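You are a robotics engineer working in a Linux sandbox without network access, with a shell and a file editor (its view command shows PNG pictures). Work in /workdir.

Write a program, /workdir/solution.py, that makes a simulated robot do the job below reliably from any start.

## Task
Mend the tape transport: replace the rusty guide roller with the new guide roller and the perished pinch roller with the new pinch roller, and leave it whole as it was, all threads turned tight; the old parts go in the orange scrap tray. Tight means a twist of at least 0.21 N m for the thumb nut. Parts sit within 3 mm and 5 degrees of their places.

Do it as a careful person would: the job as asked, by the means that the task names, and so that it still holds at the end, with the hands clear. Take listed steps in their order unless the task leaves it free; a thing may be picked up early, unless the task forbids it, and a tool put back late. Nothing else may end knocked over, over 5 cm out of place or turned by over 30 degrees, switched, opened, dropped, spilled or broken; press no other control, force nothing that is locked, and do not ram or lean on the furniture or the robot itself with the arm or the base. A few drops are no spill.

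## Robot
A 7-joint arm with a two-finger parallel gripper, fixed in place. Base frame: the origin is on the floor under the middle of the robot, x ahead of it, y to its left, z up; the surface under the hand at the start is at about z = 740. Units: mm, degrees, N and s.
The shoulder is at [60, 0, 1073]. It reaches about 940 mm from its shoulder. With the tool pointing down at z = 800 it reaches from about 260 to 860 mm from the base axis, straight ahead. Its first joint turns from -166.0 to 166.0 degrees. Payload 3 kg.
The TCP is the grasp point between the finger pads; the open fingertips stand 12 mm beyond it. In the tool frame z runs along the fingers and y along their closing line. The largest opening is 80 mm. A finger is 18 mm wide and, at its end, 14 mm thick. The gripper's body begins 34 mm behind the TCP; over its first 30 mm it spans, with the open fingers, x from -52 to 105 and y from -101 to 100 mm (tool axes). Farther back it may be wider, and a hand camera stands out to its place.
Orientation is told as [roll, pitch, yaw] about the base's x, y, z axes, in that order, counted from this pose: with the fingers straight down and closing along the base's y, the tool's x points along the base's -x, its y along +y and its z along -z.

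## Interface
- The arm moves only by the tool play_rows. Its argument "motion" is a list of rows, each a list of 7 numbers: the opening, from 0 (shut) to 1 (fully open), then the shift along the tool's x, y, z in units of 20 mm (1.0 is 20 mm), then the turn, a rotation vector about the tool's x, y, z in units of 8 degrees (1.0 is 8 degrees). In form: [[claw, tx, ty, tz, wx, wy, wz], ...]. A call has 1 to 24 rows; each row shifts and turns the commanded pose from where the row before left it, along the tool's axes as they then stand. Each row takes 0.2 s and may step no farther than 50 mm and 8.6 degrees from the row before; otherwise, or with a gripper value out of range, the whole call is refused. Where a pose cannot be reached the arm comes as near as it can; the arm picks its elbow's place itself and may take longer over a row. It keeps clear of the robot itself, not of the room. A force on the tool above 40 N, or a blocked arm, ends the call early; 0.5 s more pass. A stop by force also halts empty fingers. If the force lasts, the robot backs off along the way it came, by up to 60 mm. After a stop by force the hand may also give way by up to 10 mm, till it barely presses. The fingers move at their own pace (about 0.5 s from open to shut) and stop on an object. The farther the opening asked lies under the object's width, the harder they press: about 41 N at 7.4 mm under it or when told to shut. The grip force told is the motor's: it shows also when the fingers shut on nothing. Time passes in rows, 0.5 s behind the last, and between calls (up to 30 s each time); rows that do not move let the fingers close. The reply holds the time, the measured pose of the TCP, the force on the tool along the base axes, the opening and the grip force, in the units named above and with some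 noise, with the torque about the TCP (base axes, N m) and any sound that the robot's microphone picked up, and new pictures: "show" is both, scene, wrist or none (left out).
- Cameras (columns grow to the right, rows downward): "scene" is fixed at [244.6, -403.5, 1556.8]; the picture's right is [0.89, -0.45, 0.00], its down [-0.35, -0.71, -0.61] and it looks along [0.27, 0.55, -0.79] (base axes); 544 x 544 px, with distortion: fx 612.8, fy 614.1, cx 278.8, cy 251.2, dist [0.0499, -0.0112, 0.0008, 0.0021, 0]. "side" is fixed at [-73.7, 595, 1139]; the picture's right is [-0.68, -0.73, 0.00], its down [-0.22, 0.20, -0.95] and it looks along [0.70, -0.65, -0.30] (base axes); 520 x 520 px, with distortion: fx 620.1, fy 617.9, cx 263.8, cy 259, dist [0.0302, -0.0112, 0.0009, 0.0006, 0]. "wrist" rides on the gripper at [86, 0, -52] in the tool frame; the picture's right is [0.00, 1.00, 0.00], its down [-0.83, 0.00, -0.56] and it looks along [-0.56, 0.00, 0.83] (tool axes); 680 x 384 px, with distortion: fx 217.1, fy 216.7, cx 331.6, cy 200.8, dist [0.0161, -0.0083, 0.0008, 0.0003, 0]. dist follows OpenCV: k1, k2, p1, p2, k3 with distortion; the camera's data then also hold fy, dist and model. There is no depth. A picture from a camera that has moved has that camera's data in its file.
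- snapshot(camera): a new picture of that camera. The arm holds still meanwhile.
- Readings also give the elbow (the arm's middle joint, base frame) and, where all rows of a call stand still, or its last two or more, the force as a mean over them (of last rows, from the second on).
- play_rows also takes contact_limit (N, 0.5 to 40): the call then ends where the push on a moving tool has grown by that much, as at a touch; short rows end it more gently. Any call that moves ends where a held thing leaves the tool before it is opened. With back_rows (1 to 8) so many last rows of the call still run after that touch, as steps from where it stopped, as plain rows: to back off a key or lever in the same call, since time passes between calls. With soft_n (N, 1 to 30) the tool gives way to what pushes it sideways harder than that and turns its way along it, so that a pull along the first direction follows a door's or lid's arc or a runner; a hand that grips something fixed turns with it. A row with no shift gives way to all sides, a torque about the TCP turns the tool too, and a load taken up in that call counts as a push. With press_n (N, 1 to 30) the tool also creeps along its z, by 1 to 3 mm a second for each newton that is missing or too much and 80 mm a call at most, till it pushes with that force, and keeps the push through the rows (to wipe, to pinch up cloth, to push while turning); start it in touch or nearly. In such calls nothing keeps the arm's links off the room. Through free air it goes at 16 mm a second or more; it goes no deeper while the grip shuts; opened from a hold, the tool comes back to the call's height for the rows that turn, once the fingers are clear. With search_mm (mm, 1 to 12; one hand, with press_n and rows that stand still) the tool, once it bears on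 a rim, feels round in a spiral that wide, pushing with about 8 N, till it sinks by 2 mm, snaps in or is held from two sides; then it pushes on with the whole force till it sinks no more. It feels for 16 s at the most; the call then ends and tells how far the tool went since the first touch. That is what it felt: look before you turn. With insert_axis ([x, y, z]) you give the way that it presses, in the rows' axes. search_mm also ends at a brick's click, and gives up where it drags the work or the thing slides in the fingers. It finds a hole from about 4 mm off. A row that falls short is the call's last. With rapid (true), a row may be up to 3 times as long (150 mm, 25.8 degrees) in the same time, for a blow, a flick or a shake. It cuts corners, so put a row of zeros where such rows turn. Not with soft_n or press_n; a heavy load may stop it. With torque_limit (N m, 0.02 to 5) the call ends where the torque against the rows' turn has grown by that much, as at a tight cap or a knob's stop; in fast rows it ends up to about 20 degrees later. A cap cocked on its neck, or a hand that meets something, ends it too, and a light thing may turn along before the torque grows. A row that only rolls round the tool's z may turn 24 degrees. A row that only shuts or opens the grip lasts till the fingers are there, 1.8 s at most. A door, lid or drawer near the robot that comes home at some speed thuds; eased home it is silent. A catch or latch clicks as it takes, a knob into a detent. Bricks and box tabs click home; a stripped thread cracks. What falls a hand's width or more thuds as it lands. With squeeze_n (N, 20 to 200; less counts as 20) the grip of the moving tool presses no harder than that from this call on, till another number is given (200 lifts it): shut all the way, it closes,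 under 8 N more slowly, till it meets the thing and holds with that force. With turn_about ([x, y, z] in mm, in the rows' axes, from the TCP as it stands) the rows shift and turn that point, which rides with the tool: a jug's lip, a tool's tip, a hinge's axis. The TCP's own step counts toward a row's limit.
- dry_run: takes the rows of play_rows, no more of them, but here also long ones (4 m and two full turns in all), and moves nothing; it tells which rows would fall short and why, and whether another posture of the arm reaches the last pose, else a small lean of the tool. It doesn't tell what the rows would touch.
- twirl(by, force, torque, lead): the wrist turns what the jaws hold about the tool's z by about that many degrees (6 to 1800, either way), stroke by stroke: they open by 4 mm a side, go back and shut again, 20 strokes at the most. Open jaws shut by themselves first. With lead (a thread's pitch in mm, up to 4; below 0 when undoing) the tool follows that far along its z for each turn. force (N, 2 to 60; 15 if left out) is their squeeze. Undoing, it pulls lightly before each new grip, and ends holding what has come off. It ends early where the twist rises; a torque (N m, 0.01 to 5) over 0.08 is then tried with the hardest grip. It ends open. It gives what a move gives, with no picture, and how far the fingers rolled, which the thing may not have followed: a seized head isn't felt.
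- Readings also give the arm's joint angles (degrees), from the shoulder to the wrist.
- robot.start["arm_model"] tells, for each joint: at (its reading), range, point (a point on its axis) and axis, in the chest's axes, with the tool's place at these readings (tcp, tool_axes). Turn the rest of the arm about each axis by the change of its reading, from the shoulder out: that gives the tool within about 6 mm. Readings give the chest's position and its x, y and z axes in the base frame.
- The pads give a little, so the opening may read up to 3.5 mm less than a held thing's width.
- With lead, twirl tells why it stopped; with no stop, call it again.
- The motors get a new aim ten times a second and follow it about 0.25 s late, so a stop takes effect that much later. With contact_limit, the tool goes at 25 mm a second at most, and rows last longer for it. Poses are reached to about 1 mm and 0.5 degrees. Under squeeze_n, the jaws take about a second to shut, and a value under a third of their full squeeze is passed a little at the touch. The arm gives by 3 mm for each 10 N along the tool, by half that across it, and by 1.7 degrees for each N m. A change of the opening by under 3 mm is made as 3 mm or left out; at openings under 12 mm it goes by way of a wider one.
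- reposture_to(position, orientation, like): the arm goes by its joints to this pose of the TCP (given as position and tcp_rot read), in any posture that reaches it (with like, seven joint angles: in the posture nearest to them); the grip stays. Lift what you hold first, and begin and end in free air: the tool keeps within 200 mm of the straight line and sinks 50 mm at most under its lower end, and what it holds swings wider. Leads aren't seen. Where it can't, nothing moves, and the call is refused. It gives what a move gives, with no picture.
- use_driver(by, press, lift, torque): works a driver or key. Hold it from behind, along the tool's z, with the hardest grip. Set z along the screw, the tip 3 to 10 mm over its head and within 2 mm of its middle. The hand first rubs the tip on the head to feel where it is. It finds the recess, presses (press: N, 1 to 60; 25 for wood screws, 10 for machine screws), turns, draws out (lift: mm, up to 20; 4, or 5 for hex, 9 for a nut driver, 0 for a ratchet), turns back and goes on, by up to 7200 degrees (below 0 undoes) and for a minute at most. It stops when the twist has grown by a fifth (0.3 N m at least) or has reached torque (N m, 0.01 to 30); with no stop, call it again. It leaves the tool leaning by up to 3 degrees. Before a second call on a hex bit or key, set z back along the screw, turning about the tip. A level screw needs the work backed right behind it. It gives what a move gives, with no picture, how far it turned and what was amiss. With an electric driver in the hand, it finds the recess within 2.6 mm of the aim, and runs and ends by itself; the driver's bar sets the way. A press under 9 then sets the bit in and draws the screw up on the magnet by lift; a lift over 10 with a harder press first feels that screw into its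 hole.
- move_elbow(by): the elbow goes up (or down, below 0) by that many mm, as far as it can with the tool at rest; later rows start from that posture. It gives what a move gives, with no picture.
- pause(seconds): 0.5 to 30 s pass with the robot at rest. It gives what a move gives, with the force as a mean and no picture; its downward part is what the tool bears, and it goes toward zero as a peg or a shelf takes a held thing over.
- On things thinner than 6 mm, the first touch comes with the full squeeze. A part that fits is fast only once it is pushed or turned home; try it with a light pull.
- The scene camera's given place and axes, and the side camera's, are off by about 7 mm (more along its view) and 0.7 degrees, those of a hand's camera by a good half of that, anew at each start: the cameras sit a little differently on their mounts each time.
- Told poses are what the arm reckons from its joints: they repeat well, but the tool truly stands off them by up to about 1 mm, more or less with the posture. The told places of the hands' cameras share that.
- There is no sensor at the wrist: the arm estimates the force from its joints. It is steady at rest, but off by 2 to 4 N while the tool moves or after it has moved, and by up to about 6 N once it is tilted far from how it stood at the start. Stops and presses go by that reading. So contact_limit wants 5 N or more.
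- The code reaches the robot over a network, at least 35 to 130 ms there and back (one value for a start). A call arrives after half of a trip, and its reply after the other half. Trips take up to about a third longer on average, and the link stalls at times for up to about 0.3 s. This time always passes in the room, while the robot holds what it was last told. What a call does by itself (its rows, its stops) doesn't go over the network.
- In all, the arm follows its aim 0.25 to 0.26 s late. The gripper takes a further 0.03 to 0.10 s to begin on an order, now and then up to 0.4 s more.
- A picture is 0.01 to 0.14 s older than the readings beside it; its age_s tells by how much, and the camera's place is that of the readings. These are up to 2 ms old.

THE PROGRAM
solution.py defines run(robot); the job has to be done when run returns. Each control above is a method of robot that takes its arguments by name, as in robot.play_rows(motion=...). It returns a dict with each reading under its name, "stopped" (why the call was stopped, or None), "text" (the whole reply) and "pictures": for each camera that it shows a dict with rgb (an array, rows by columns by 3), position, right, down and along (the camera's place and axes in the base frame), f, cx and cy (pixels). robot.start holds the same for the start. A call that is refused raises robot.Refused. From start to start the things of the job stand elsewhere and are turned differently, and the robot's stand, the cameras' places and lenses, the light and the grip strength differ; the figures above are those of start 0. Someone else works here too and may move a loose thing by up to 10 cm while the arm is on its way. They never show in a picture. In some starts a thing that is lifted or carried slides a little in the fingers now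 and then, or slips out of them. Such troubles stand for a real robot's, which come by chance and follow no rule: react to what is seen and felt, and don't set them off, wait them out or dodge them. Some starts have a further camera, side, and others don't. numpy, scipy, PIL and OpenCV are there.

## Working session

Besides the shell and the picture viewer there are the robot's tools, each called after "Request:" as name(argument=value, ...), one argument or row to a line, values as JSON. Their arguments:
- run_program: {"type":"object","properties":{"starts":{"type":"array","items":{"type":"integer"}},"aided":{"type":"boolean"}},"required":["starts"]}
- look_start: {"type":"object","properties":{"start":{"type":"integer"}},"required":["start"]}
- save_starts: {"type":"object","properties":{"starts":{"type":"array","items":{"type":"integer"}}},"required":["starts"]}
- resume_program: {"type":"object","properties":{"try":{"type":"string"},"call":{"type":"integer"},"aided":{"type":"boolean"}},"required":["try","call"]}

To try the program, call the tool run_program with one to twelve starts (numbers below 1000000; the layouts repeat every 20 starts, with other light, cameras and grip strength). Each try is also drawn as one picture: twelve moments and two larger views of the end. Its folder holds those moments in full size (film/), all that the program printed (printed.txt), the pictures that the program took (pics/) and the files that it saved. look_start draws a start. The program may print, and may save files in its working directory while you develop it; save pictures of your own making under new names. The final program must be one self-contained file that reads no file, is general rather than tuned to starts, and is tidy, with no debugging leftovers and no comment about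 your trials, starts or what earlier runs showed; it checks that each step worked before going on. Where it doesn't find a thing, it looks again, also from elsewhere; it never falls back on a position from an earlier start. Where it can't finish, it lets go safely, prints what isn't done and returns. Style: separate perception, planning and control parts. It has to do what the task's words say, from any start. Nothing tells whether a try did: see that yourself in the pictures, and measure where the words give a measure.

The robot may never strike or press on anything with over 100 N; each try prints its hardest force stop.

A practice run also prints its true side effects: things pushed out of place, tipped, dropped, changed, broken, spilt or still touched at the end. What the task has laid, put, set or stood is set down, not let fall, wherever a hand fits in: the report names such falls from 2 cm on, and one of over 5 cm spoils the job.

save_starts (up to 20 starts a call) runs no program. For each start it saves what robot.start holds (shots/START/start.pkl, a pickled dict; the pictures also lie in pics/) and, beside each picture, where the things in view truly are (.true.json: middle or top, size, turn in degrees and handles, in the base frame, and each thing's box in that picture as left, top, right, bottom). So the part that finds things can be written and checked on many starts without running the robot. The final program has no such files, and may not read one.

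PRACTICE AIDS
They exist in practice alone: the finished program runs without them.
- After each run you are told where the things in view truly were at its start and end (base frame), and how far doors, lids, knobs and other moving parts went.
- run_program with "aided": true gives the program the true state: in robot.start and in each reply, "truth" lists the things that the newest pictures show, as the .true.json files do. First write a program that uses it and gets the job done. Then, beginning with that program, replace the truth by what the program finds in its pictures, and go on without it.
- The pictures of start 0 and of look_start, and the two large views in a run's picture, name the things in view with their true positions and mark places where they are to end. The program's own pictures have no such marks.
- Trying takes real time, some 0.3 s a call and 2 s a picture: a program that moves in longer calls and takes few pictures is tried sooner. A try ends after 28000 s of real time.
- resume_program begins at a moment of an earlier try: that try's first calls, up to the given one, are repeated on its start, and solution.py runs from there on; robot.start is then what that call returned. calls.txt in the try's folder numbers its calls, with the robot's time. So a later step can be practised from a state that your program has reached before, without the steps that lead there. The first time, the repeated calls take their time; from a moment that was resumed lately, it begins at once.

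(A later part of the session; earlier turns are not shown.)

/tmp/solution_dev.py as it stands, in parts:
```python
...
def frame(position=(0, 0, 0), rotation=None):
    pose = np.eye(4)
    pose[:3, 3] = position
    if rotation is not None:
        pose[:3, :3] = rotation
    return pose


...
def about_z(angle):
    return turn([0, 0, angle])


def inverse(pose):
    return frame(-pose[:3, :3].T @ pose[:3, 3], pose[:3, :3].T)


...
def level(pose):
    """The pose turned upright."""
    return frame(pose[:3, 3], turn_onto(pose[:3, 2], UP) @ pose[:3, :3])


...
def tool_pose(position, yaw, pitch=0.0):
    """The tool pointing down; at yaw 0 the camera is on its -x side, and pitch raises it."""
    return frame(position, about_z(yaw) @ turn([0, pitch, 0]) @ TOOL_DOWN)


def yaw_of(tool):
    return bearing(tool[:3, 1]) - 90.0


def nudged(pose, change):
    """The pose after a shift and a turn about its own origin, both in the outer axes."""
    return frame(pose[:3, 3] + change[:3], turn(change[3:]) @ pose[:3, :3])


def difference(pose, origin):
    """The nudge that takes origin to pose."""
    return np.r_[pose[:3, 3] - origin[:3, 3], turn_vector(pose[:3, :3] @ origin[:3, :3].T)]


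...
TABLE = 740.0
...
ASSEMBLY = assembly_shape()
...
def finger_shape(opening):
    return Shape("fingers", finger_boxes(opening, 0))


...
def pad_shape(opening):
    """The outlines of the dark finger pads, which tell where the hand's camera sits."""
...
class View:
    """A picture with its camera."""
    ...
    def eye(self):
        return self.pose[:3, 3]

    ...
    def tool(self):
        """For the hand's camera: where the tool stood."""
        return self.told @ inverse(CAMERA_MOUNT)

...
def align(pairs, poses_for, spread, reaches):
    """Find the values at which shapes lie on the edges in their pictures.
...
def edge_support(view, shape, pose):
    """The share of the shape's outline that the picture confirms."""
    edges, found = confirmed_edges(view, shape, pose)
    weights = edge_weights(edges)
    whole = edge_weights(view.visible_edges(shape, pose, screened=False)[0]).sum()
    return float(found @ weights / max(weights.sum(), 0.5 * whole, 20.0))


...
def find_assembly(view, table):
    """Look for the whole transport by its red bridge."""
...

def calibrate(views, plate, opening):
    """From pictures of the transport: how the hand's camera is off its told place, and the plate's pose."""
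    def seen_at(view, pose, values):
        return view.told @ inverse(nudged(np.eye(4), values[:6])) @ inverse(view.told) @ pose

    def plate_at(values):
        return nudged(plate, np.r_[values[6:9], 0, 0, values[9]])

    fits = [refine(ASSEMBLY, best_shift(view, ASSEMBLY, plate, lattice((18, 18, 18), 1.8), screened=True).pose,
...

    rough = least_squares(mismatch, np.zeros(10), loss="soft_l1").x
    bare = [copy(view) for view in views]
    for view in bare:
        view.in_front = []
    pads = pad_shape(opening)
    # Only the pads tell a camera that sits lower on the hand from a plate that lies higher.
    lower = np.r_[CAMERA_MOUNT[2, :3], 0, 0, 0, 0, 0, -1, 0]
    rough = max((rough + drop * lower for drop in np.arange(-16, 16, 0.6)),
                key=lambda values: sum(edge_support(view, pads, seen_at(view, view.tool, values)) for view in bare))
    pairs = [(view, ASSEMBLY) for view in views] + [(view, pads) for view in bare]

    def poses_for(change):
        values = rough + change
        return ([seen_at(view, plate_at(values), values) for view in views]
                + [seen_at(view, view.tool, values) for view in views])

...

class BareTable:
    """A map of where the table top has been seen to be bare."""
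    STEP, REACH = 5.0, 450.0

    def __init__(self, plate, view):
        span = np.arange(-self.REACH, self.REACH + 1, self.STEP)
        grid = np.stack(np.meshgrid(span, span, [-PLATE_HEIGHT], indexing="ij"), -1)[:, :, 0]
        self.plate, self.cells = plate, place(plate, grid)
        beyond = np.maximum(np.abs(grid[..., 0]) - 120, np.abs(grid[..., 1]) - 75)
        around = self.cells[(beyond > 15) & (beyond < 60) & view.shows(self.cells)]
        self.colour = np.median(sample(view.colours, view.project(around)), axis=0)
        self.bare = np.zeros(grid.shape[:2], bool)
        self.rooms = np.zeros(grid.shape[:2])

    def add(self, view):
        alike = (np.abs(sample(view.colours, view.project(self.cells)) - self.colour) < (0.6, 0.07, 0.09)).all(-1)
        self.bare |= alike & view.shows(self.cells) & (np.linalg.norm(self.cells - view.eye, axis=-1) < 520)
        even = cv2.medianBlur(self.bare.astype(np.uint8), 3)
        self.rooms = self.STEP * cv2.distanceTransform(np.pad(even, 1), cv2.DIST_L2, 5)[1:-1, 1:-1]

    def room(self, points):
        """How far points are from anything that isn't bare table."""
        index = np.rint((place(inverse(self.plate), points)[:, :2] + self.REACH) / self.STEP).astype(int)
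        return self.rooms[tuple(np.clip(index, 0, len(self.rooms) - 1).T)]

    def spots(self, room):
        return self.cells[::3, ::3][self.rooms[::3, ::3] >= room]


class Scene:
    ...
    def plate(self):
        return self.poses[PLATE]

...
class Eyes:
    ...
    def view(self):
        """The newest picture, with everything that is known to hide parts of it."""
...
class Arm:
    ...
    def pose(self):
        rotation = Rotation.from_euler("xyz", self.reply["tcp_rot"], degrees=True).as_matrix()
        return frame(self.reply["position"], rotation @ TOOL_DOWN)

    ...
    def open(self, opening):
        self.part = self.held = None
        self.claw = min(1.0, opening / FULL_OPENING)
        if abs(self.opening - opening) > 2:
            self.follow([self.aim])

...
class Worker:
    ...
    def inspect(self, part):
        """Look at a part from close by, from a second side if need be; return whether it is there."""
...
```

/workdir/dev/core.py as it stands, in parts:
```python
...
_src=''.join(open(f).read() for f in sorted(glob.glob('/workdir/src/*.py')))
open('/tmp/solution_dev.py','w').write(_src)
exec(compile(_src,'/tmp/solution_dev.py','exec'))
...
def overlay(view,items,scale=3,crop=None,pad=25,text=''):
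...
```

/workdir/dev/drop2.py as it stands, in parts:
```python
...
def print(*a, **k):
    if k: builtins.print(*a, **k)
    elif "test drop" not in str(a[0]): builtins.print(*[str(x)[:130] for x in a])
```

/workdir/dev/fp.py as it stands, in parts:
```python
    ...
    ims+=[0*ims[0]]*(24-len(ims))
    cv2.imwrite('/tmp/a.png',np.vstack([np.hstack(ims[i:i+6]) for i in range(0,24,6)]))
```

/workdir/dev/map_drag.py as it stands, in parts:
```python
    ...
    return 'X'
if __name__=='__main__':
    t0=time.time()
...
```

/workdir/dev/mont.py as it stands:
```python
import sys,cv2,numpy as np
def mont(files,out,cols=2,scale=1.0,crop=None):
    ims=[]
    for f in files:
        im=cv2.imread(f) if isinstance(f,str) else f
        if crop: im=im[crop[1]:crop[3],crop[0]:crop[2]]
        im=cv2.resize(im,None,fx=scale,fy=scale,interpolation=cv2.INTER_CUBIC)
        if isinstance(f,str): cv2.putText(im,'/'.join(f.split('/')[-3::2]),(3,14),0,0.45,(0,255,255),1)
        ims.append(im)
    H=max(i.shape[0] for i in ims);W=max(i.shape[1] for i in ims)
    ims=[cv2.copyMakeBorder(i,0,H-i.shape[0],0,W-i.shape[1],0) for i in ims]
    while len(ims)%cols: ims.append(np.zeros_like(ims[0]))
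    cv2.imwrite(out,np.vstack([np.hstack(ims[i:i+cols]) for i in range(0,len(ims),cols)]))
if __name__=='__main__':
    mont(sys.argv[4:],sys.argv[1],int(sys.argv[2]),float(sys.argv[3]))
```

Request:
run_program(
  starts=[1000,1001,1002,1003,1004,1005,1006,1007,1008,1009],
)

```text
start 1000: the program ran to its end; ended at 527 s after 315 calls; force stops 0; side effects: none; picture: runs/037_start1000/film.png
truly, at the start (base frame, mm): guide roller middle [509.0, 327.0, 761.0], turned 131.0 degrees; pinch roller middle [535.0, 250.0, 761.0], turned -90.0 degrees; roller bridge middle [501.0, 50.0, 803.0], turned -90.0 degrees; thumb nut middle [501.0, 50.0, 814.0], turned -90.0 degrees; rusty guide roller middle [501.0, 96.0, 786.0], turned -90.0 degrees; perished pinch roller middle [501.0, 4.0, 786.0], turned -90.0 degrees; orange scrap tray top [528.0, -191.0, 744.0], turned -87.0 degrees; roller board middle [525.0, 280.0, 750.0], turned -90.0 degrees
truly, at the end (base frame, mm): guide roller middle [500.0, 95.0, 786.0], turned 130.0 degrees; pinch roller middle [500.0, 3.0, 786.0], turned -130.0 degrees; roller bridge middle [500.0, 49.0, 803.0], turned -90.0 degrees; thumb nut middle [500.0, 49.0, 814.0], turned 110.0 degrees; rusty guide roller middle [526.0, -155.0, 756.0], turned -90.0 degrees; perished pinch roller middle [529.0, -203.0, 756.0], turned -100.0 degrees; orange scrap tray top [528.0, -191.0, 744.0], turned -87.0 degrees; scrap tray middle [528.0, -191.0, 755.0], turned -87.0 degrees; tape transport plate middle [534.0, 49.0, 777.0], turned -90.0 degrees; red patch lead middle [679.0, -385.0, 743.0]; blue patch lead middle [679.0, -455.0, 743.0]; red patch plug middle [794.0, -365.0, 747.0], turned -90.0 degrees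; red patch plug middle [794.0, -405.0, 747.0], turned -90.0 degrees; tape transport leaflet middle [815.0, 50.0, 873.0], turned -90.0 degrees; blue patch plug middle [794.0, -435.0, 747.0], turned -90.0 degrees; blue patch plug middle [794.0, -475.0, 747.0], turned -90.0 degrees
The tape transport is mended.

start 1001: the program ran to its end; ended at 283 s after 107 calls; force stops 0; side effects: none; picture: runs/037_start1001/film.png
truly, at the start (base frame, mm): guide roller middle [212.0, 524.0, 761.0], turned 84.0 degrees; pinch roller middle [304.0, 470.0, 761.0], turned -84.0 degrees; roller bridge middle [425.0, 354.0, 803.0], turned -45.0 degrees; thumb nut middle [425.0, 354.0, 814.0], turned -45.0 degrees; rusty guide roller middle [392.0, 387.0, 786.0], turned -45.0 degrees; perished pinch roller middle [457.0, 322.0, 786.0], turned -45.0 degrees; orange scrap tray top [625.0, 208.0, 744.0], turned -63.0 degrees; roller board middle [288.0, 519.0, 750.0], turned -43.0 degrees
truly, at the end (base frame, mm): guide roller middle [212.0, 524.0, 761.0], turned 84.0 degrees; pinch roller middle [304.0, 470.0, 761.0], turned -84.0 degrees; roller bridge middle [425.0, 354.0, 803.0], turned -45.0 degrees; thumb nut middle [425.0, 354.0, 814.0], turned -45.0 degrees; rusty guide roller middle [392.0, 387.0, 786.0], turned -45.0 degrees; perished pinch roller middle [457.0, 322.0, 786.0], turned -45.0 degrees; orange scrap tray top [625.0, 208.0, 744.0], turned -63.0 degrees
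Stopped: the tape transport wasn't found. Not done: take off the thumb nut; take off the bridge; scrap the rusty guide roller; fit the new guide roller; scrap the perished pinch roller; fit the new pinch roller; put the bridge back; screw the thumb nut tight; make sure that the rusty guide roller is in the tray; make sure that the perished pinch roller is in the tray.

start 1002: the program ran to its end; ended at 581 s after 341 calls; force stops 0; side effects: none; picture: runs/037_start1002/film.png
truly, at the start (base frame, mm): guide roller middle [513.0, 262.0, 761.0], turned 150.0 degrees; pinch roller middle [501.0, 156.0, 758.0], turned -127.0 degrees; roller bridge middle [501.0, 0.0, 803.0], turned -90.0 degrees; thumb nut middle [501.0, 0.0, 814.0], turned -90.0 degrees; rusty guide roller middle [501.0, 46.0, 786.0], turned -90.0 degrees; perished pinch roller middle [501.0, -46.0, 786.0], turned -90.0 degrees; orange scrap tray top [533.0, -254.0, 744.0], turned -93.0 degrees; tape transport plate middle [535.0, 0.0, 777.0], turned -90.0 degrees; scrap tray middle [533.0, -254.0, 755.0], turned -93.0 degrees; roller board middle [525.0, 230.0, 750.0], turned -90.0 degrees; tape transport leaflet middle [815.0, 0.0, 873.0], turned -90.0 degrees
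truly, at the end (base frame, mm): guide roller middle [499.0, 45.0, 786.0], turned 150.0 degrees; pinch roller middle [499.0, -46.0, 786.0], turned -112.0 degrees; roller bridge middle [499.0, 0.0, 803.0], turned -90.0 degrees; thumb nut middle [499.0, -1.0, 814.0], turned -175.0 degrees; rusty guide roller middle [535.0, -224.0, 756.0], turned -90.0 degrees; perished pinch roller middle [534.0, -284.0, 756.0], turned -146.0 degrees; orange scrap tray top [533.0, -254.0, 744.0], turned -93.0 degrees; scrap tray middle [533.0, -254.0, 755.0], turned -93.0 degrees; red patch lead middle [679.0, -435.0, 743.0]; blue patch lead middle [679.0, -505.0, 743.0]; tape transport plate middle [533.0, -1.0, 777.0], turned -89.0 degrees; red patch plug middle [794.0, -415.0, 747.0], turned -90.0 degrees; red patch plug middle [794.0, -455.0, 747.0], turned -90.0 degrees; blue patch plug middle [794.0, -485.0, 747.0], turned -90.0 degrees; blue patch plug middle [794.0, -525.0, 747.0], turned -90.0 degrees; tape transport leaflet middle [815.0, 0.0, 873.0], turned -90.0 degrees
Trying again: the thumb nut left the fingers.
The tape transport is mended.

start 1003: the program ran to its end; ended at 615 s after 342 calls; force stops 0; side effects: none; picture: runs/037_start1003/film.png
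truly, at the start (base frame, mm): guide roller middle [485.0, 214.0, 761.0], turned -90.0 degrees; pinch roller middle [469.0, 108.0, 759.0], turned -150.0 degrees; roller bridge middle [451.0, -50.0, 803.0], turned -90.0 degrees; thumb nut middle [451.0, -50.0, 814.0], turned -90.0 degrees; rusty guide roller middle [451.0, -4.0, 786.0], turned -90.0 degrees; perished pinch roller middle [451.0, -96.0, 786.0], turned -90.0 degrees; orange scrap tray top [471.0, -276.0, 744.0], turned -98.0 degrees; roller board middle [475.0, 180.0, 750.0], turned -90.0 degrees; tape transport plate middle [485.0, -50.0, 777.0], turned -90.0 degrees
truly, at the end (base frame, mm): guide roller middle [449.0, -5.0, 786.0], turned -89.0 degrees; pinch roller middle [449.0, -97.0, 786.0], turned -64.0 degrees; roller bridge middle [450.0, -50.0, 803.0], turned -90.0 degrees; thumb nut middle [449.0, -51.0, 814.0], turned 99.0 degrees; rusty guide roller middle [476.0, -246.0, 756.0], turned -90.0 degrees; perished pinch roller middle [468.0, -295.0, 756.0], turned 70.0 degrees; orange scrap tray top [471.0, -276.0, 744.0], turned -98.0 degrees; scrap tray middle [471.0, -276.0, 755.0], turned -98.0 degrees; tape transport plate middle [483.0, -50.0, 777.0], turned -90.0 degrees; red patch lead middle [629.0, -485.0, 743.0]; blue patch lead middle [629.0, -555.0, 743.0]; red patch plug middle [744.0, -465.0, 747.0], turned -90.0 degrees; red patch plug middle [744.0, -505.0, 747.0], turned -90.0 degrees; tape transport leaflet middle [765.0, -50.0, 873.0], turned -90.0 degrees; blue patch plug middle [744.0, -535.0, 747.0], turned -90.0 degrees; blue patch plug middle [744.0, -575.0, 747.0], turned -90.0 degrees
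Trying again: the new pinch roller left the fingers.
The tape transport is mended.

start 1004: the program ran to its end; ended at 592 s after 332 calls; force stops 0; side effects: none; picture: runs/037_start1004/film.png
truly, at the start (base frame, mm): guide roller middle [199.0, 542.0, 758.0], turned -95.0 degrees; pinch roller middle [163.0, 664.0, 756.0], turned -145.0 degrees; roller bridge middle [354.0, 425.0, 803.0], turned -45.0 degrees; thumb nut middle [354.0, 425.0, 814.0], turned -45.0 degrees; rusty guide roller middle [322.0, 457.0, 786.0], turned -45.0 degrees; perished pinch roller middle [387.0, 392.0, 786.0], turned -45.0 degrees; orange scrap tray top [539.0, 286.0, 744.0], turned -68.0 degrees; scrap tray middle [539.0, 286.0, 755.0], turned -68.0 degrees; red patch lead middle [788.0, 243.0, 743.0]; pole board middle [666.0, 253.0, 653.0], turned -45.0 degrees; tape transport plate middle [378.0, 449.0, 777.0], turned -45.0 degrees
truly, at the end (base frame, mm): guide roller middle [320.0, 455.0, 786.0], turned -139.0 degrees; pinch roller middle [386.0, 390.0, 786.0], turned -134.0 degrees; roller bridge middle [353.0, 423.0, 803.0], turned -44.0 degrees; thumb nut middle [353.0, 423.0, 814.0], turned 150.0 degrees; rusty guide roller middle [525.0, 318.0, 756.0], turned -64.0 degrees; perished pinch roller middle [546.0, 269.0, 756.0], turned 106.0 degrees; orange scrap tray top [539.0, 286.0, 744.0], turned -68.0 degrees; scrap tray middle [539.0, 286.0, 755.0], turned -68.0 degrees; tape transport plate middle [377.0, 447.0, 777.0], turned -44.0 degrees; red patch lead middle [788.0, 243.0, 743.0]; pole board middle [666.0, 253.0, 653.0], turned -45.0 degrees; blue patch lead middle [837.0, 194.0, 743.0]; red patch plug middle [855.0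, 339.0, 747.0], turned -45.0 degrees; red patch plug middle [883.0, 310.0, 747.0], turned -45.0 degrees; tape transport leaflet middle [576.0, 647.0, 873.0], turned -45.0 degrees; blue patch plug middle [904.0, 289.0, 747.0], turned -45.0 degrees
The tape transport is mended.

start 1005: the program ran to its end; ended at 572 s after 336 calls; force stops 0; side effects: none; picture: runs/037_start1005/film.png
truly, at the start (base frame, mm): guide roller middle [475.0, 259.0, 761.0], turned -61.0 degrees; pinch roller middle [462.0, 349.0, 758.0], turned 117.0 degrees; roller bridge middle [501.0, 50.0, 803.0], turned -90.0 degrees; thumb nut middle [501.0, 50.0, 814.0], turned -90.0 degrees; rusty guide roller middle [501.0, 96.0, 786.0], turned -90.0 degrees; perished pinch roller middle [501.0, 4.0, 786.0], turned -90.0 degrees; orange scrap tray top [523.0, -206.0, 744.0], turned -105.0 degrees; roller board middle [521.0, 309.0, 750.0], turned -91.0 degrees
truly, at the end (base frame, mm): guide roller middle [500.0, 95.0, 786.0], turned -82.0 degrees; pinch roller middle [500.0, 3.0, 786.0], turned 81.0 degrees; roller bridge middle [499.0, 49.0, 803.0], turned -89.0 degrees; thumb nut middle [499.0, 49.0, 814.0], turned 101.0 degrees; rusty guide roller middle [531.0, -178.0, 756.0], turned -90.0 degrees; perished pinch roller middle [516.0, -231.0, 756.0], turned -125.0 degrees; orange scrap tray top [523.0, -206.0, 744.0], turned -105.0 degrees; scrap tray middle [523.0, -206.0, 755.0], turned -105.0 degrees; red patch lead middle [679.0, -385.0, 743.0]; pole board middle [600.0, -292.0, 653.0], turned -90.0 degrees; tape transport plate middle [533.0, 49.0, 777.0], turned -90.0 degrees; blue patch lead middle [679.0, -455.0, 743.0]; red patch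 plug middle [794.0, -365.0, 747.0], turned -90.0 degrees; red patch plug middle [794.0, -405.0, 747.0], turned -90.0 degrees; blue patch plug middle [794.0, -435.0, 747.0], turned -90.0 degrees; order board middle [605.0, -352.0, 579.0], turned -90.0 degrees
The tape transport is mended.

start 1006: the program ran to its end; ended at 527 s after 314 calls; force stops 0; side effects: none; picture: runs/037_start1006/film.png
truly, at the start (base frame, mm): guide roller middle [152.0, 662.0, 761.0], turned 39.0 degrees; pinch roller middle [220.0, 608.0, 761.0], turned 64.0 degrees; roller bridge middle [354.0, 496.0, 803.0], turned -45.0 degrees; thumb nut middle [354.0, 496.0, 814.0], turned -45.0 degrees; rusty guide roller middle [322.0, 528.0, 786.0], turned -45.0 degrees; perished pinch roller middle [387.0, 463.0, 786.0], turned -45.0 degrees; orange scrap tray top [575.0, 310.0, 744.0], turned -64.0 degrees; roller board middle [225.0, 651.0, 750.0], turned -46.0 degrees
truly, at the end (base frame, mm): guide roller middle [321.0, 526.0, 786.0], turned 39.0 degrees; pinch roller middle [386.0, 462.0, 786.0], turned 55.0 degrees; roller bridge middle [354.0, 494.0, 803.0], turned -45.0 degrees; thumb nut middle [353.0, 494.0, 814.0], turned 148.0 degrees; rusty guide roller middle [562.0, 336.0, 756.0], turned -65.0 degrees; perished pinch roller middle [584.0, 293.0, 756.0], turned -64.0 degrees; orange scrap tray top [575.0, 310.0, 744.0], turned -64.0 degrees; scrap tray middle [575.0, 310.0, 755.0], turned -64.0 degrees; red patch lead middle [787.0, 314.0, 743.0]; blue patch lead middle [837.0, 265.0, 743.0]; red patch plug middle [855.0, 410.0, 747.0], turned -45.0 degrees; tape transport plate middle [377.0, 518.0, 777.0], turned -44.0 degrees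; red patch plug middle [883.0, 381.0, 747.0], turned -45.0 degrees; blue patch plug middle [904.0, 360.0, 747.0], turned -45.0 degrees; blue patch plug middle [933.0, 332.0, 747.0], turned -45.0 degrees; tape transport leaflet middle [576.0, 718.0, 873.0], turned -45.0 degrees
The tape transport is mended.

start 1007: the program ran to its end; ended at 538 s after 318 calls; force stops 0; side effects: none; picture: runs/037_start1007/film.png
truly, at the start (base frame, mm): guide roller middle [177.0, 551.0, 758.0], turned 90.0 degrees; pinch roller middle [227.0, 497.0, 757.0], turned 38.0 degrees; roller bridge middle [390.0, 390.0, 803.0], turned -45.0 degrees; thumb nut middle [390.0, 390.0, 814.0], turned -45.0 degrees; rusty guide roller middle [357.0, 422.0, 786.0], turned -45.0 degrees; perished pinch roller middle [422.0, 357.0, 786.0], turned -45.0 degrees; orange scrap tray top [620.0, 211.0, 744.0], turned -49.0 degrees; roller board middle [247.0, 563.0, 750.0], turned -46.0 degrees; tape transport plate middle [414.0, 414.0, 777.0], turned -45.0 degrees
truly, at the end (base frame, mm): guide roller middle [356.0, 421.0, 786.0], turned 53.0 degrees; pinch roller middle [422.0, 356.0, 786.0], turned 4.0 degrees; roller bridge middle [389.0, 388.0, 803.0], turned -45.0 degrees; thumb nut middle [389.0, 388.0, 814.0], turned 139.0 degrees; rusty guide roller middle [601.0, 234.0, 756.0], turned -50.0 degrees; perished pinch roller middle [628.0, 202.0, 756.0], turned 46.0 degrees; orange scrap tray top [620.0, 211.0, 744.0], turned -49.0 degrees; scrap tray middle [620.0, 211.0, 755.0], turned -49.0 degrees; red patch lead middle [823.0, 208.0, 743.0]; blue patch lead middle [872.0, 158.0, 743.0]; red patch plug middle [890.0, 303.0, 747.0], turned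 -45.0 degrees; tape transport plate middle [413.0, 412.0, 777.0], turned -45.0 degrees; red patch plug middle [919.0, 275.0, 747.0], turned -45.0 degrees; blue patch plug middle [940.0, 254.0, 747.0], turned -45.0 degrees; blue patch plug middle [968.0, 226.0, 747.0], turned -45.0 degrees; tape transport leaflet middle [611.0, 611.0, 873.0], turned -45.0 degrees
The tape transport is mended.

start 1008: the program ran to its end; ended at 757 s after 468 calls; force stops 1, the hardest at 40 N; side effects: none; picture: runs/037_start1008/film.png
truly, at the start (base frame, mm): guide roller middle [237.0, 741.0, 761.0], turned -45.0 degrees; pinch roller middle [252.0, 675.0, 761.0], turned -179.0 degrees; roller bridge middle [390.0, 531.0, 803.0], turned -45.0 degrees; thumb nut middle [390.0, 531.0, 814.0], turned -45.0 degrees; rusty guide roller middle [357.0, 564.0, 786.0], turned -45.0 degrees; perished pinch roller middle [422.0, 499.0, 786.0], turned -45.0 degrees; orange scrap tray top [617.0, 365.0, 744.0], turned -42.0 degrees
truly, at the end (base frame, mm): guide roller middle [357.0, 559.0, 786.0], turned -54.0 degrees; pinch roller middle [423.0, 495.0, 786.0], turned 152.0 degrees; roller bridge middle [389.0, 527.0, 803.0], turned -44.0 degrees; thumb nut middle [389.0, 527.0, 814.0], turned -138.0 degrees; rusty guide roller middle [640.0, 345.0, 756.0], turned -50.0 degrees; perished pinch roller middle [608.0, 374.0, 756.0], turned -44.0 degrees; orange scrap tray top [617.0, 366.0, 744.0], turned -42.0 degrees; scrap tray middle [617.0, 366.0, 755.0], turned -42.0 degrees; red patch lead middle [823.0, 349.0, 743.0]; tape transport plate middle [413.0, 552.0, 777.0], turned -44.0 degrees; blue patch lead middle [872.0, 300.0, 743.0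]; red patch plug middle [890.0, 445.0, 747.0], turned -45.0 degrees; red patch plug middle [919.0, 416.0, 747.0], turned -45.0 degrees; blue patch plug middle [940.0, 395.0, 747.0], turned -45.0 degrees; tape transport leaflet middle [611.0, 753.0, 873.0], turned -45.0 degrees; blue patch plug middle [968.0, 367.0, 747.0], turned -45.0 degrees
The tape transport is mended.

start 1009: the program ran to its end; ended at 557 s after 319 calls; force stops 0; side effects: none; picture: runs/037_start1009/film.png
truly, at the start (base frame, mm): guide roller middle [256.0, 546.0, 761.0], turned -47.0 degrees; pinch roller middle [200.0, 597.0, 759.0], turned 54.0 degrees; roller bridge middle [425.0, 425.0, 803.0], turned -45.0 degrees; thumb nut middle [425.0, 425.0, 814.0], turned -45.0 degrees; rusty guide roller middle [392.0, 457.0, 786.0], turned -45.0 degrees; perished pinch roller middle [457.0, 392.0, 786.0], turned -45.0 degrees; orange scrap tray top [642.0, 250.0, 744.0], turned -62.0 degrees; tape transport plate middle [449.0, 449.0, 777.0], turned -45.0 degrees; roller board middle [277.0, 596.0, 750.0], turned -49.0 degrees; tape transport leaflet middle [647.0, 647.0, 873.0], turned -45.0 degrees
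truly, at the end (base frame, mm): guide roller middle [392.0, 457.0, 786.0], turned -47.0 degrees; pinch roller middle [457.0, 392.0, 786.0], turned 22.0 degrees; roller bridge middle [424.0, 424.0, 803.0], turned -45.0 degrees; thumb nut middle [424.0, 424.0, 814.0], turned 125.0 degrees; rusty guide roller middle [628.0, 276.0, 756.0], turned -40.0 degrees; perished pinch roller middle [653.0, 228.0, 756.0], turned -135.0 degrees; orange scrap tray top [642.0, 250.0, 744.0], turned -62.0 degrees; scrap tray middle [642.0, 250.0, 755.0], turned -62.0 degrees; red patch lead middle [858.0, 243.0, 743.0]; blue patch lead middle [908.0, 194.0, 743.0]; red patch plug middle [926.0, 339.0, 747.0], turned -45.0 degrees; tape transport plate middle [448.0, 448.0, 777.0], turned -45.0 degrees; red patch plug middle [954.0, 310.0, 747.0], turned -45.0 degrees; blue patch plug middle [975.0, 289.0, 747.0], turned -45.0 degrees; blue patch plug middle [1003.0, 261.0, 747.0], turned -45.0 degrees; tape transport leaflet middle [647.0, 647.0, 873.0], turned -45.0 degrees
The tape transport is mended.
```

```bash
cd /workdir; ls runs/037_start1001/pics | head -30; ls runs/037_start1001/pics | wc -l; head -30 runs/037_start1001/calls.txt | tr '\n' ';'
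```

```text
000_scene.json
000_scene.png
000_side.json
000_side.png
000_wrist.json
000_wrist.png
003_wrist.json
003_wrist.png
007_wrist.json
007_wrist.png
009_wrist.json
009_wrist.png
012_wrist.json
012_wrist.png
014_wrist.json
014_wrist.png
018_scene.json
018_scene.png
019_wrist.json
019_wrist.png
020_side.json
020_side.png
024_wrist.json
024_wrist.png
027_wrist.json
027_wrist.png
030_wrist.json
030_wrist.png
033_wrist.json
033_wrist.png
102
1 12.0 s play_rows;2 12.1 s snapshot;3 20.9 s play_rows;4 21.6 s play_rows;5 21.6 s snapshot;6 25.0 s play_rows;7 25.0 s snapshot;8 28.4 s play_rows;9 28.4 s snapshot;10 31.4 s play_rows;11 31.4 s snapshot;12 39.6 s play_rows;13 40.4 s play_rows;14 40.4 s snapshot;15 40.5 s snapshot;16 40.5 s snapshot;17 53.6 s play_rows;18 54.3 s play_rows;19 54.4 s snapshot;20 62.3 s play_rows;21 62.4 s snapshot;22 65.7 s play_rows;23 66.5 s play_rows;24 66.5 s snapshot;25 69.9 s play_rows;26 69.9 s snapshot;27 72.9 s play_rows;28 73.0 s snapshot;29 81.8 s play_rows;30 84.5 s play_rows;
```

View /workdir/runs/037_start1001/film.png

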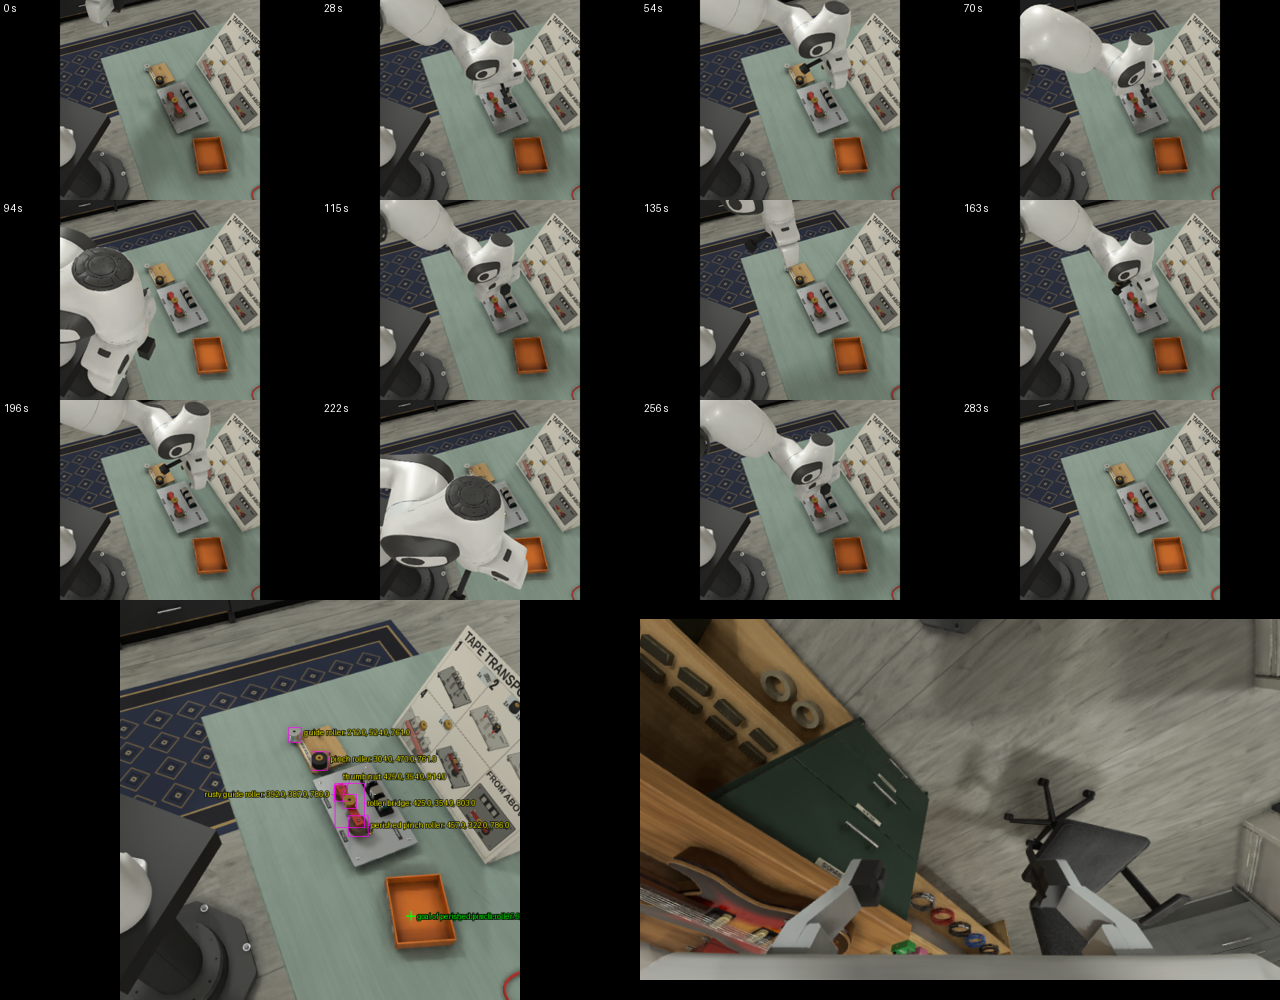

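```bash
cd /workdir/dev; cat > cal.py <<'E'
from core import *
def pic(f):
    d=json.load(open(f[:-3]+'json')); d['rgb']=cv2.imread(f)[:,:,::-1].copy(); return d
def survey_views(run,k=0):
    fs=[f for f in sorted(glob.glob(f'/workdir/runs/{run}/pics/*_wrist.png'))][1:]
    return [View(pic(f)) for f in fs[6*k:6*k+5]]
if __name__=='__main__':
    ims=[]
    for k in range(3):
        views=survey_views(sys.argv[1],k); s=find_assembly(views[0],TABLE); print('first',s.score,s.pose[:3,3])
        for v in views: v.in_front=[(finger_shape(80),v.tool,5.0)]
        c,s=calibrate(views,level(s.pose),80.0); print(round(s.score,2),difference(c,np.eye(4)),s.pose[:3,3])
        for v in views: v.pose=v.told@c
        print('  asm',np.array([edge_support(v,ASSEMBLY,s.pose) for v in views]))
        if k==0: ims=[overlay(v,[(ASSEMBLY,s.pose)],1) for v in views[1:3]]
        for v in views: v.in_front=[]
        print('  pads',np.array([edge_support(v,pad_shape(80.),v.tool) for v in views]))
        if k==0: ims.append(cv2.resize(overlay(views[1],[(pad_shape(80.),views[1].tool)],3,'auto',25),None,fx=1,fy=1))
    w=max(1360,ims[2].shape[1]); top=np.hstack(ims[:2]); pad=lambda a:cv2.copyMakeBorder(a,0,0,0,w-a.shape[1],0)
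    cv2.imwrite('/tmp/a.png',np.vstack([pad(top),pad(ims[2])]))
E
python cal.py 037_start1001
```

```text
first 0.3660925611209963 [449.8  386.87 755.44]
0.3 [ -2.75   0.42 -13.7   -0.15  -0.19  -0.02] [448.41 378.51 756.06]
  asm [0.78 0.82 0.73 0.73 0.73]
  pads [0.26 0.32 0.29 0.34 0.28]
first 0.36116095707153556 [449.73 387.24 755.38]
0.31 [ -2.14   0.22 -13.77  -0.17  -0.43   0.23] [448.5  378.51 756.23]
  asm [0.79 0.81 0.75 0.79 0.76]
  pads [0.26 0.34 0.31 0.34 0.31]
first 0.3498460528624785 [447.88 389.04 758.78]
0.3 [ -2.45   0.6  -13.7   -0.09  -0.32   0.11] [448.49 378.6  756.25]
  asm [0.78 0.82 0.76 0.77 0.75]
  pads [0.26 0.34 0.31 0.33 0.27]
```

View /tmp/a.png

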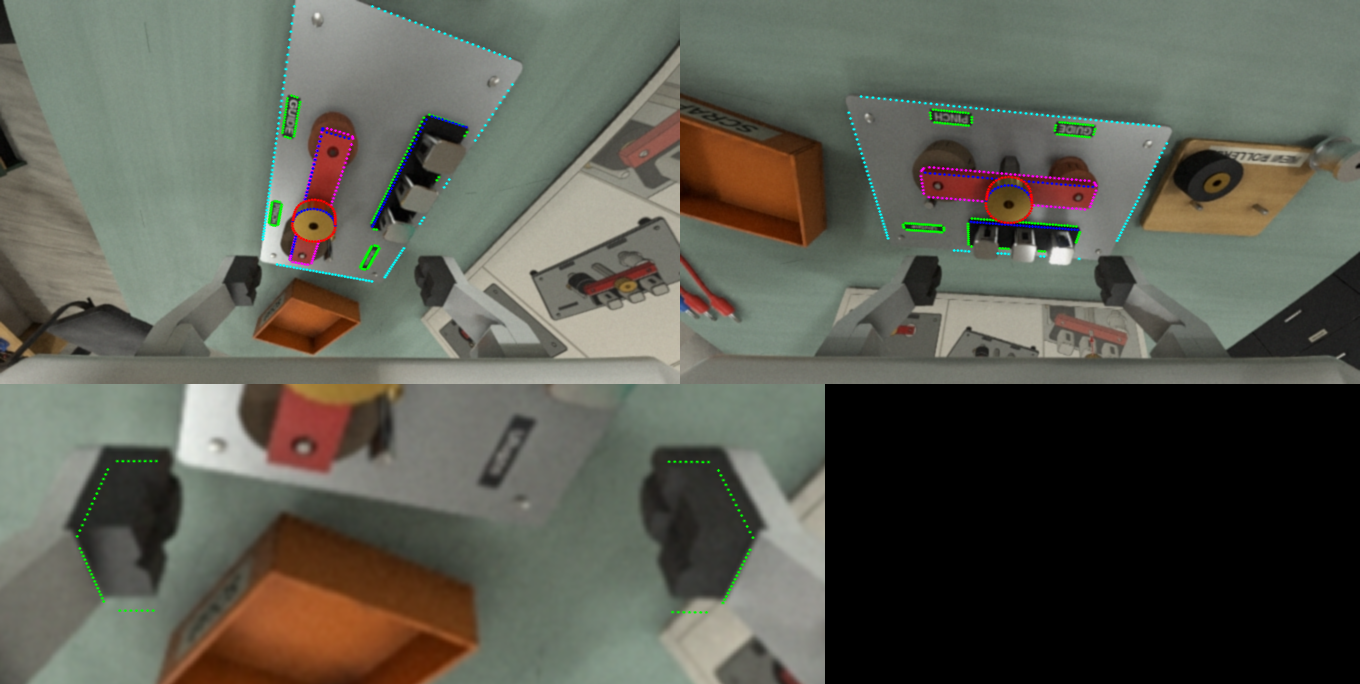

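```bash
cd /workdir/dev; cat > /tmp/t.py <<'E'
from cal import *
import inspect
src=inspect.getsource(calibrate) if False else _src[_src.index('def calibrate'):_src.index('class BareTable')] if '_src' in dir() else None
E
cat > /tmp/t.py <<'E'
from cal import *
S=open('/tmp/solution_dev.py').read(); src=S[S.index('def calibrate'):S.index('class BareTable')]
src=src.replace("    rough = max((rough","    print('rough',rough,plate[:3,3]);print(np.array([[d,np.mean([edge_support(view, pads, seen_at(view, view.tool, rough+d*lower)) for view in bare])] for d in np.arange(-16,16,1.2)]).T)\n    rough = max((rough")
exec(src)
for run in sys.argv[1:]:
    views=survey_views(run,0); s=find_assembly(views[0],TABLE)
    for v in views: v.in_front=[(finger_shape(80),v.tool,5.0)]
    c,s=calibrate(views,level(s.pose),80.0); print(round(s.score,2),difference(c,np.eye(4)),s.pose[:3,3])
E
PYTHONPATH=.:$PYTHONPATH python /tmp/t.py 037_start1001 037_start1008; cd ..; grep -h " cal " runs/0[23]*/log.txt | sed 's/.*cal //' | awk '{print $1}' | sort | uniq -c | tr '\n' ' ';  grep -h " cal " runs/0[23]*/log.txt | sed 's/.*cal //; s/true.*//' | sort -u | shuf -n 14 --random-source=solution.py
```

```text
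rough [-2.48 -4.19 -7.11 -0.16 -0.25 -0.06 -1.41 -8.32 -7.42 -0.14] [449.8  386.87 755.44]
[[-16.   -14.8  -13.6  -12.4  -11.2  -10.    -8.8   -7.6   -6.4   -5.2   -4.    -2.8   -1.6   -0.4    0.8    2.     3.2    4.4    5.6    6.8    8.     9.2   10.4   11.6   12.8   14.    15.2 ]
 [  0.09   0.09   0.06   0.07   0.19   0.09   0.13   0.21   0.05   0.06   0.06   0.06   0.06   0.06   0.06   0.06   0.06   0.06   0.04   0.04   0.03   0.04   0.03   0.04   0.11   0.07   0.06]]
0.3 [ -2.75   0.42 -13.7   -0.15  -0.19  -0.02] [448.41 378.51 756.06]
rough [ 0.14 -0.27  0.08 -0.4   0.22  0.33 -0.35  2.45  0.44 -0.19] [413.64 552.57 758.74]
[[-16.   -14.8  -13.6  -12.4  -11.2  -10.    -8.8   -7.6   -6.4   -5.2   -4.    -2.8   -1.6   -0.4    0.8    2.     3.2    4.4    5.6    6.8    8.     9.2   10.4   11.6   12.8   14.    15.2 ]
 [  0.03   0.05   0.08   0.13   0.13   0.17   0.17   0.2    0.24   0.24   0.28   0.74   0.3    0.28   0.26   0.23   0.21   0.18   0.16   0.14   0.12   0.09   0.06   0.04   0.04   0.04   0.02]]
0.67 [-0.29  1.06 -2.48 -0.52  0.33  0.25] [413.27 555.07 762.16]
      2 0.65       2 0.66       5 0.67       2 0.69       4 0.70       5 0.71       3 0.72       7 0.73       2 0.74       5 0.75       3 0.76       4 0.77       4 0.78       2 0.79 0.79 [ 2.4  1.9 -4.3  0.   0.2 -0.3] [449.8 378.4 762.3] err [  0.8   0.4 -14.7] 
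0.77 [ 0.3  0.2  2.  -0.4 -0.2 -0.1] [378.1 518.8 761.7] err [  0.1  -1.2 -15.3] 
0.69 [-1.2  4.1  1.9 -0.3  0.1  0.1] [448.9 378.9 762.8] err [ -0.1   0.9 -14.2] 
0.69 [ 1.5  0.  -4.6  0.4  0.5  0.3] [377.8 449.2 762.1] err [ -0.2   0.2 -14.9] 
0.73 [ 0.5 -1.1 -3.8  0.3  0.4  0.2] [449.2 378.7 761.8] err [  0.2   0.7 -15.2] 
0.72 [-4.   0.3 -0.  -0.5  0.2 -0.2] [377.  519.7 761.9] err [ -1.   -0.3 -15.1] 
0.67 [-5.7  2.6 -0.1  0.1  0.3 -0.3] [684.6   0.7 761.8] err [ -0.4   0.7 -15.2] 
0.78 [ 3.2  0.5 -5.6  0.   0.7  0.4] [448.3 378.6 762.1] err [ -0.7   0.6 -14.9] 
0.71 [ 0.1  2.3 -1.  -0.2  0.2 -0.3] [535.5  51.  762.5] err [  0.5   1.  -14.5] 
0.75 [ 1.6  0.6 -6.5 -0.2  0.4 -0.2] [448.2 378.5 762. ] err [ -0.8   0.5 -15. ] 
0.67 [-1.1  0.3  2.2 -0.   0.5  0. ] [535.3 100.  762.2] err [  0.3  -0.  -14.8] 
0.77 [ 1.3 -0.1 -3.9 -0.   0.3 -0.4] [343.1 484.2 761.8] err [  0.1   0.2 -15.2] 
0.71 [ 0.2  2.4 -1.  -0.2  0.1 -0.3] [535.5  50.9 762.6] err [  0.5   0.9 -14.4] 
0.74 [-1.  -2.6 -1.  -0.4  0.   0.1] [685.3   0.3 762.4] err [  0.3   0.3 -14.6] 
```

```bash
cd /workdir/dev; cat > /tmp/t.py <<'E'
from cal import *
views=survey_views('037_start1001',0); pads=pad_shape(80.)
print({k:v for k,v in pic(sorted(glob.glob('/workdir/runs/037_start1001/pics/*_wrist.png'))[2]).items() if k!='rgb'})
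res=[]
for x in np.arange(-5,1,1.):
  for y in np.arange(-8,9,0.7):
    for z in np.arange(-24,6,1.5):
        c=nudged(np.eye(4),np.array([x,y,z,-.15,-.25,0]))
        v=views[2]; v.pose=v.told@c
        res.append((edge_support(v,pads,v.tool),x,y,z))
print(np.array(sorted(res)[::-1][:6]))
E
PYTHONPATH=.:$PYTHONPATH python /tmp/t.py
```

```text
{'position': [357.7, 408.5, 911.1], 'right': [0.4868, 0.8734, 0.0017], 'down': [0.7228, -0.4039, 0.5607], 'along': [0.4904, -0.2717, -0.828], 'f': 217.1, 'cx': 331.6, 'cy': 200.8, 'fy': 216.7, 'dist': [0.0161, -0.0083, 0.0008, 0.0003, 0], 'model': 'radial', 'age_s': 0.032}
[[  0.64  -3.     3.2  -12.  ]
 [  0.56  -3.     3.9  -10.5 ]
 [  0.53  -2.     3.9  -10.5 ]
 [  0.51  -4.     3.2  -13.5 ]
 [  0.5   -1.     2.5  -15.  ]
 [  0.5   -2.     3.2  -12.  ]]
```

```bash
cd /workdir/dev; cat > /tmp/t.py <<'E'
from cal import *
views=survey_views('037_start1001',0); pads=pad_shape(80.)
for v in views: v.in_front=[(finger_shape(80),v.tool,5.0)]
bare=[copy(v) for v in views]
for v in bare: v.in_front=[]
plate=frame([448.6,378.4,762],about_z(-45))
def seen_at(view, pose, values): return view.told @ inverse(nudged(np.eye(4), values[:6])) @ inverse(view.told) @ pose
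def plate_at(values): return nudged(plate, np.r_[values[6:9], 0, 0, values[9]])
spread = np.array([5, 5, 5, 0.5, 0.5, 0.5, 20, 20, 10, 5])
pairs = [(view, ASSEMBLY) for view in views] + [(view, pads) for view in bare]
for init in ([-3,3.2,-12,-.15,-.25,0,0,0,0,0],[-2.75,3.8,-18.7,-.15,-.2,0,0,0,0,0],[-3,3.2,-15,-.15,-.25,0,0,0,0,0],[-3,3.2,-12,-.15,-.25,0,0,0,-3,0]):
    rough=np.array(init,float)
    def poses_for(change):
        values = rough + change
        return ([seen_at(view, plate_at(values), values) for view in views] + [seen_at(view, view.tool, values) for view in views])
    ch=align(pairs,poses_for,spread,(6,5,4,3,2,2,1.5,1.5))
    print(rough+ch, np.array([edge_support(view, shape, pose) for (view, shape), pose in zip(pairs, poses_for(ch))]))
for v in views: print(v.tool[:3,3], difference(v.tool,tool_pose(v.tool[:3,3],yaw_of(v.tool)))[3:], yaw_of(v.tool))
E
PYTHONPATH=.:$PYTHONPATH python /tmp/t.py
```

```text
[ -2.73   0.42 -13.7   -0.15  -0.2   -0.01  -0.19   0.11  -5.94   0.22] [0.78 0.82 0.72 0.73 0.74 0.26 0.32 0.29 0.34 0.28]
[ -2.36   4.42 -19.7   -0.16  -0.29  -0.03  -0.18   0.08   1.31   0.19] [0.78 0.83 0.71 0.75 0.74 0.1  0.12 0.09 0.11 0.11]
[ -2.13   2.13 -16.21  -0.14  -0.37   0.09  -0.16   0.04  -2.9    0.05] [0.78 0.83 0.72 0.74 0.74 0.15 0.21 0.23 0.22 0.2 ]
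[ -2.73   0.42 -13.7   -0.15  -0.19  -0.01  -0.19   0.11  -5.94   0.23] [0.78 0.82 0.71 0.73 0.74 0.26 0.32 0.29 0.34 0.28]
[462.47 392.12 955.96] [0.03 0.06 0.  ] 40.19598739309603
[433.05 366.6  859.56] [0.13 0.03 0.  ] -29.132282619719092
[432.18 371.83 859.05] [-0.06 -0.02 -0.  ] 50.69876383211806
[426.39 372.33 859.75] [ 0.07 -0.14 -0.  ] -229.33372347398267
[425.27 366.7  859.73] [-0.04 -0.07  0.  ] -154.3463126555171
```

Request:
save_starts(
  starts=[1001,1008,2000,2001,2002,2003,2004,2005,2006,2007,2008,2009,2010,2011,2012,2013,2014,2015,2016,2017],
)

```text
shots/1001: start.pkl, pics/000_scene.true.json, pics/000_wrist.true.json, pics/000_side.true.json
shots/1008: start.pkl, pics/000_scene.true.json, pics/000_wrist.true.json, pics/000_side.true.json
shots/2000: start.pkl, pics/000_scene.true.json, pics/000_wrist.true.json, pics/000_side.true.json
shots/2001: start.pkl, pics/000_scene.true.json, pics/000_wrist.true.json, pics/000_side.true.json
shots/2002: start.pkl, pics/000_scene.true.json, pics/000_wrist.true.json, pics/000_side.true.json
shots/2003: start.pkl, pics/000_scene.true.json, pics/000_wrist.true.json, pics/000_side.true.json
shots/2004: start.pkl, pics/000_scene.true.json, pics/000_wrist.true.json, pics/000_side.true.json
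shots/2005: start.pkl, pics/000_scene.true.json, pics/000_wrist.true.json, pics/000_side.true.json
shots/2006: start.pkl, pics/000_scene.true.json, pics/000_wrist.true.json, pics/000_side.true.json
shots/2007: start.pkl, pics/000_scene.true.json, pics/000_wrist.true.json, pics/000_side.true.json
shots/2008: start.pkl, pics/000_scene.true.json, pics/000_wrist.true.json, pics/000_side.true.json
shots/2009: start.pkl, pics/000_scene.true.json, pics/000_wrist.true.json, pics/000_side.true.json
shots/2010: start.pkl, pics/000_scene.true.json, pics/000_wrist.true.json, pics/000_side.true.json
shots/2011: start.pkl, pics/000_scene.true.json, pics/000_wrist.true.json, pics/000_side.true.json
shots/2012: start.pkl, pics/000_scene.true.json, pics/000_wrist.true.json, pics/000_side.true.json
shots/2013: start.pkl, pics/000_scene.true.json, pics/000_wrist.true.json, pics/000_side.true.json
shots/2014: start.pkl, pics/000_scene.true.json, pics/000_wrist.true.json, pics/000_side.true.json
shots/2015: start.pkl, pics/000_scene.true.json, pics/000_wrist.true.json, pics/000_side.true.json
shots/2016: start.pkl, pics/000_scene.true.json, pics/000_wrist.true.json, pics/000_side.true.json
shots/2017: start.pkl, pics/000_scene.true.json, pics/000_wrist.true.json, pics/000_side.true.json
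```

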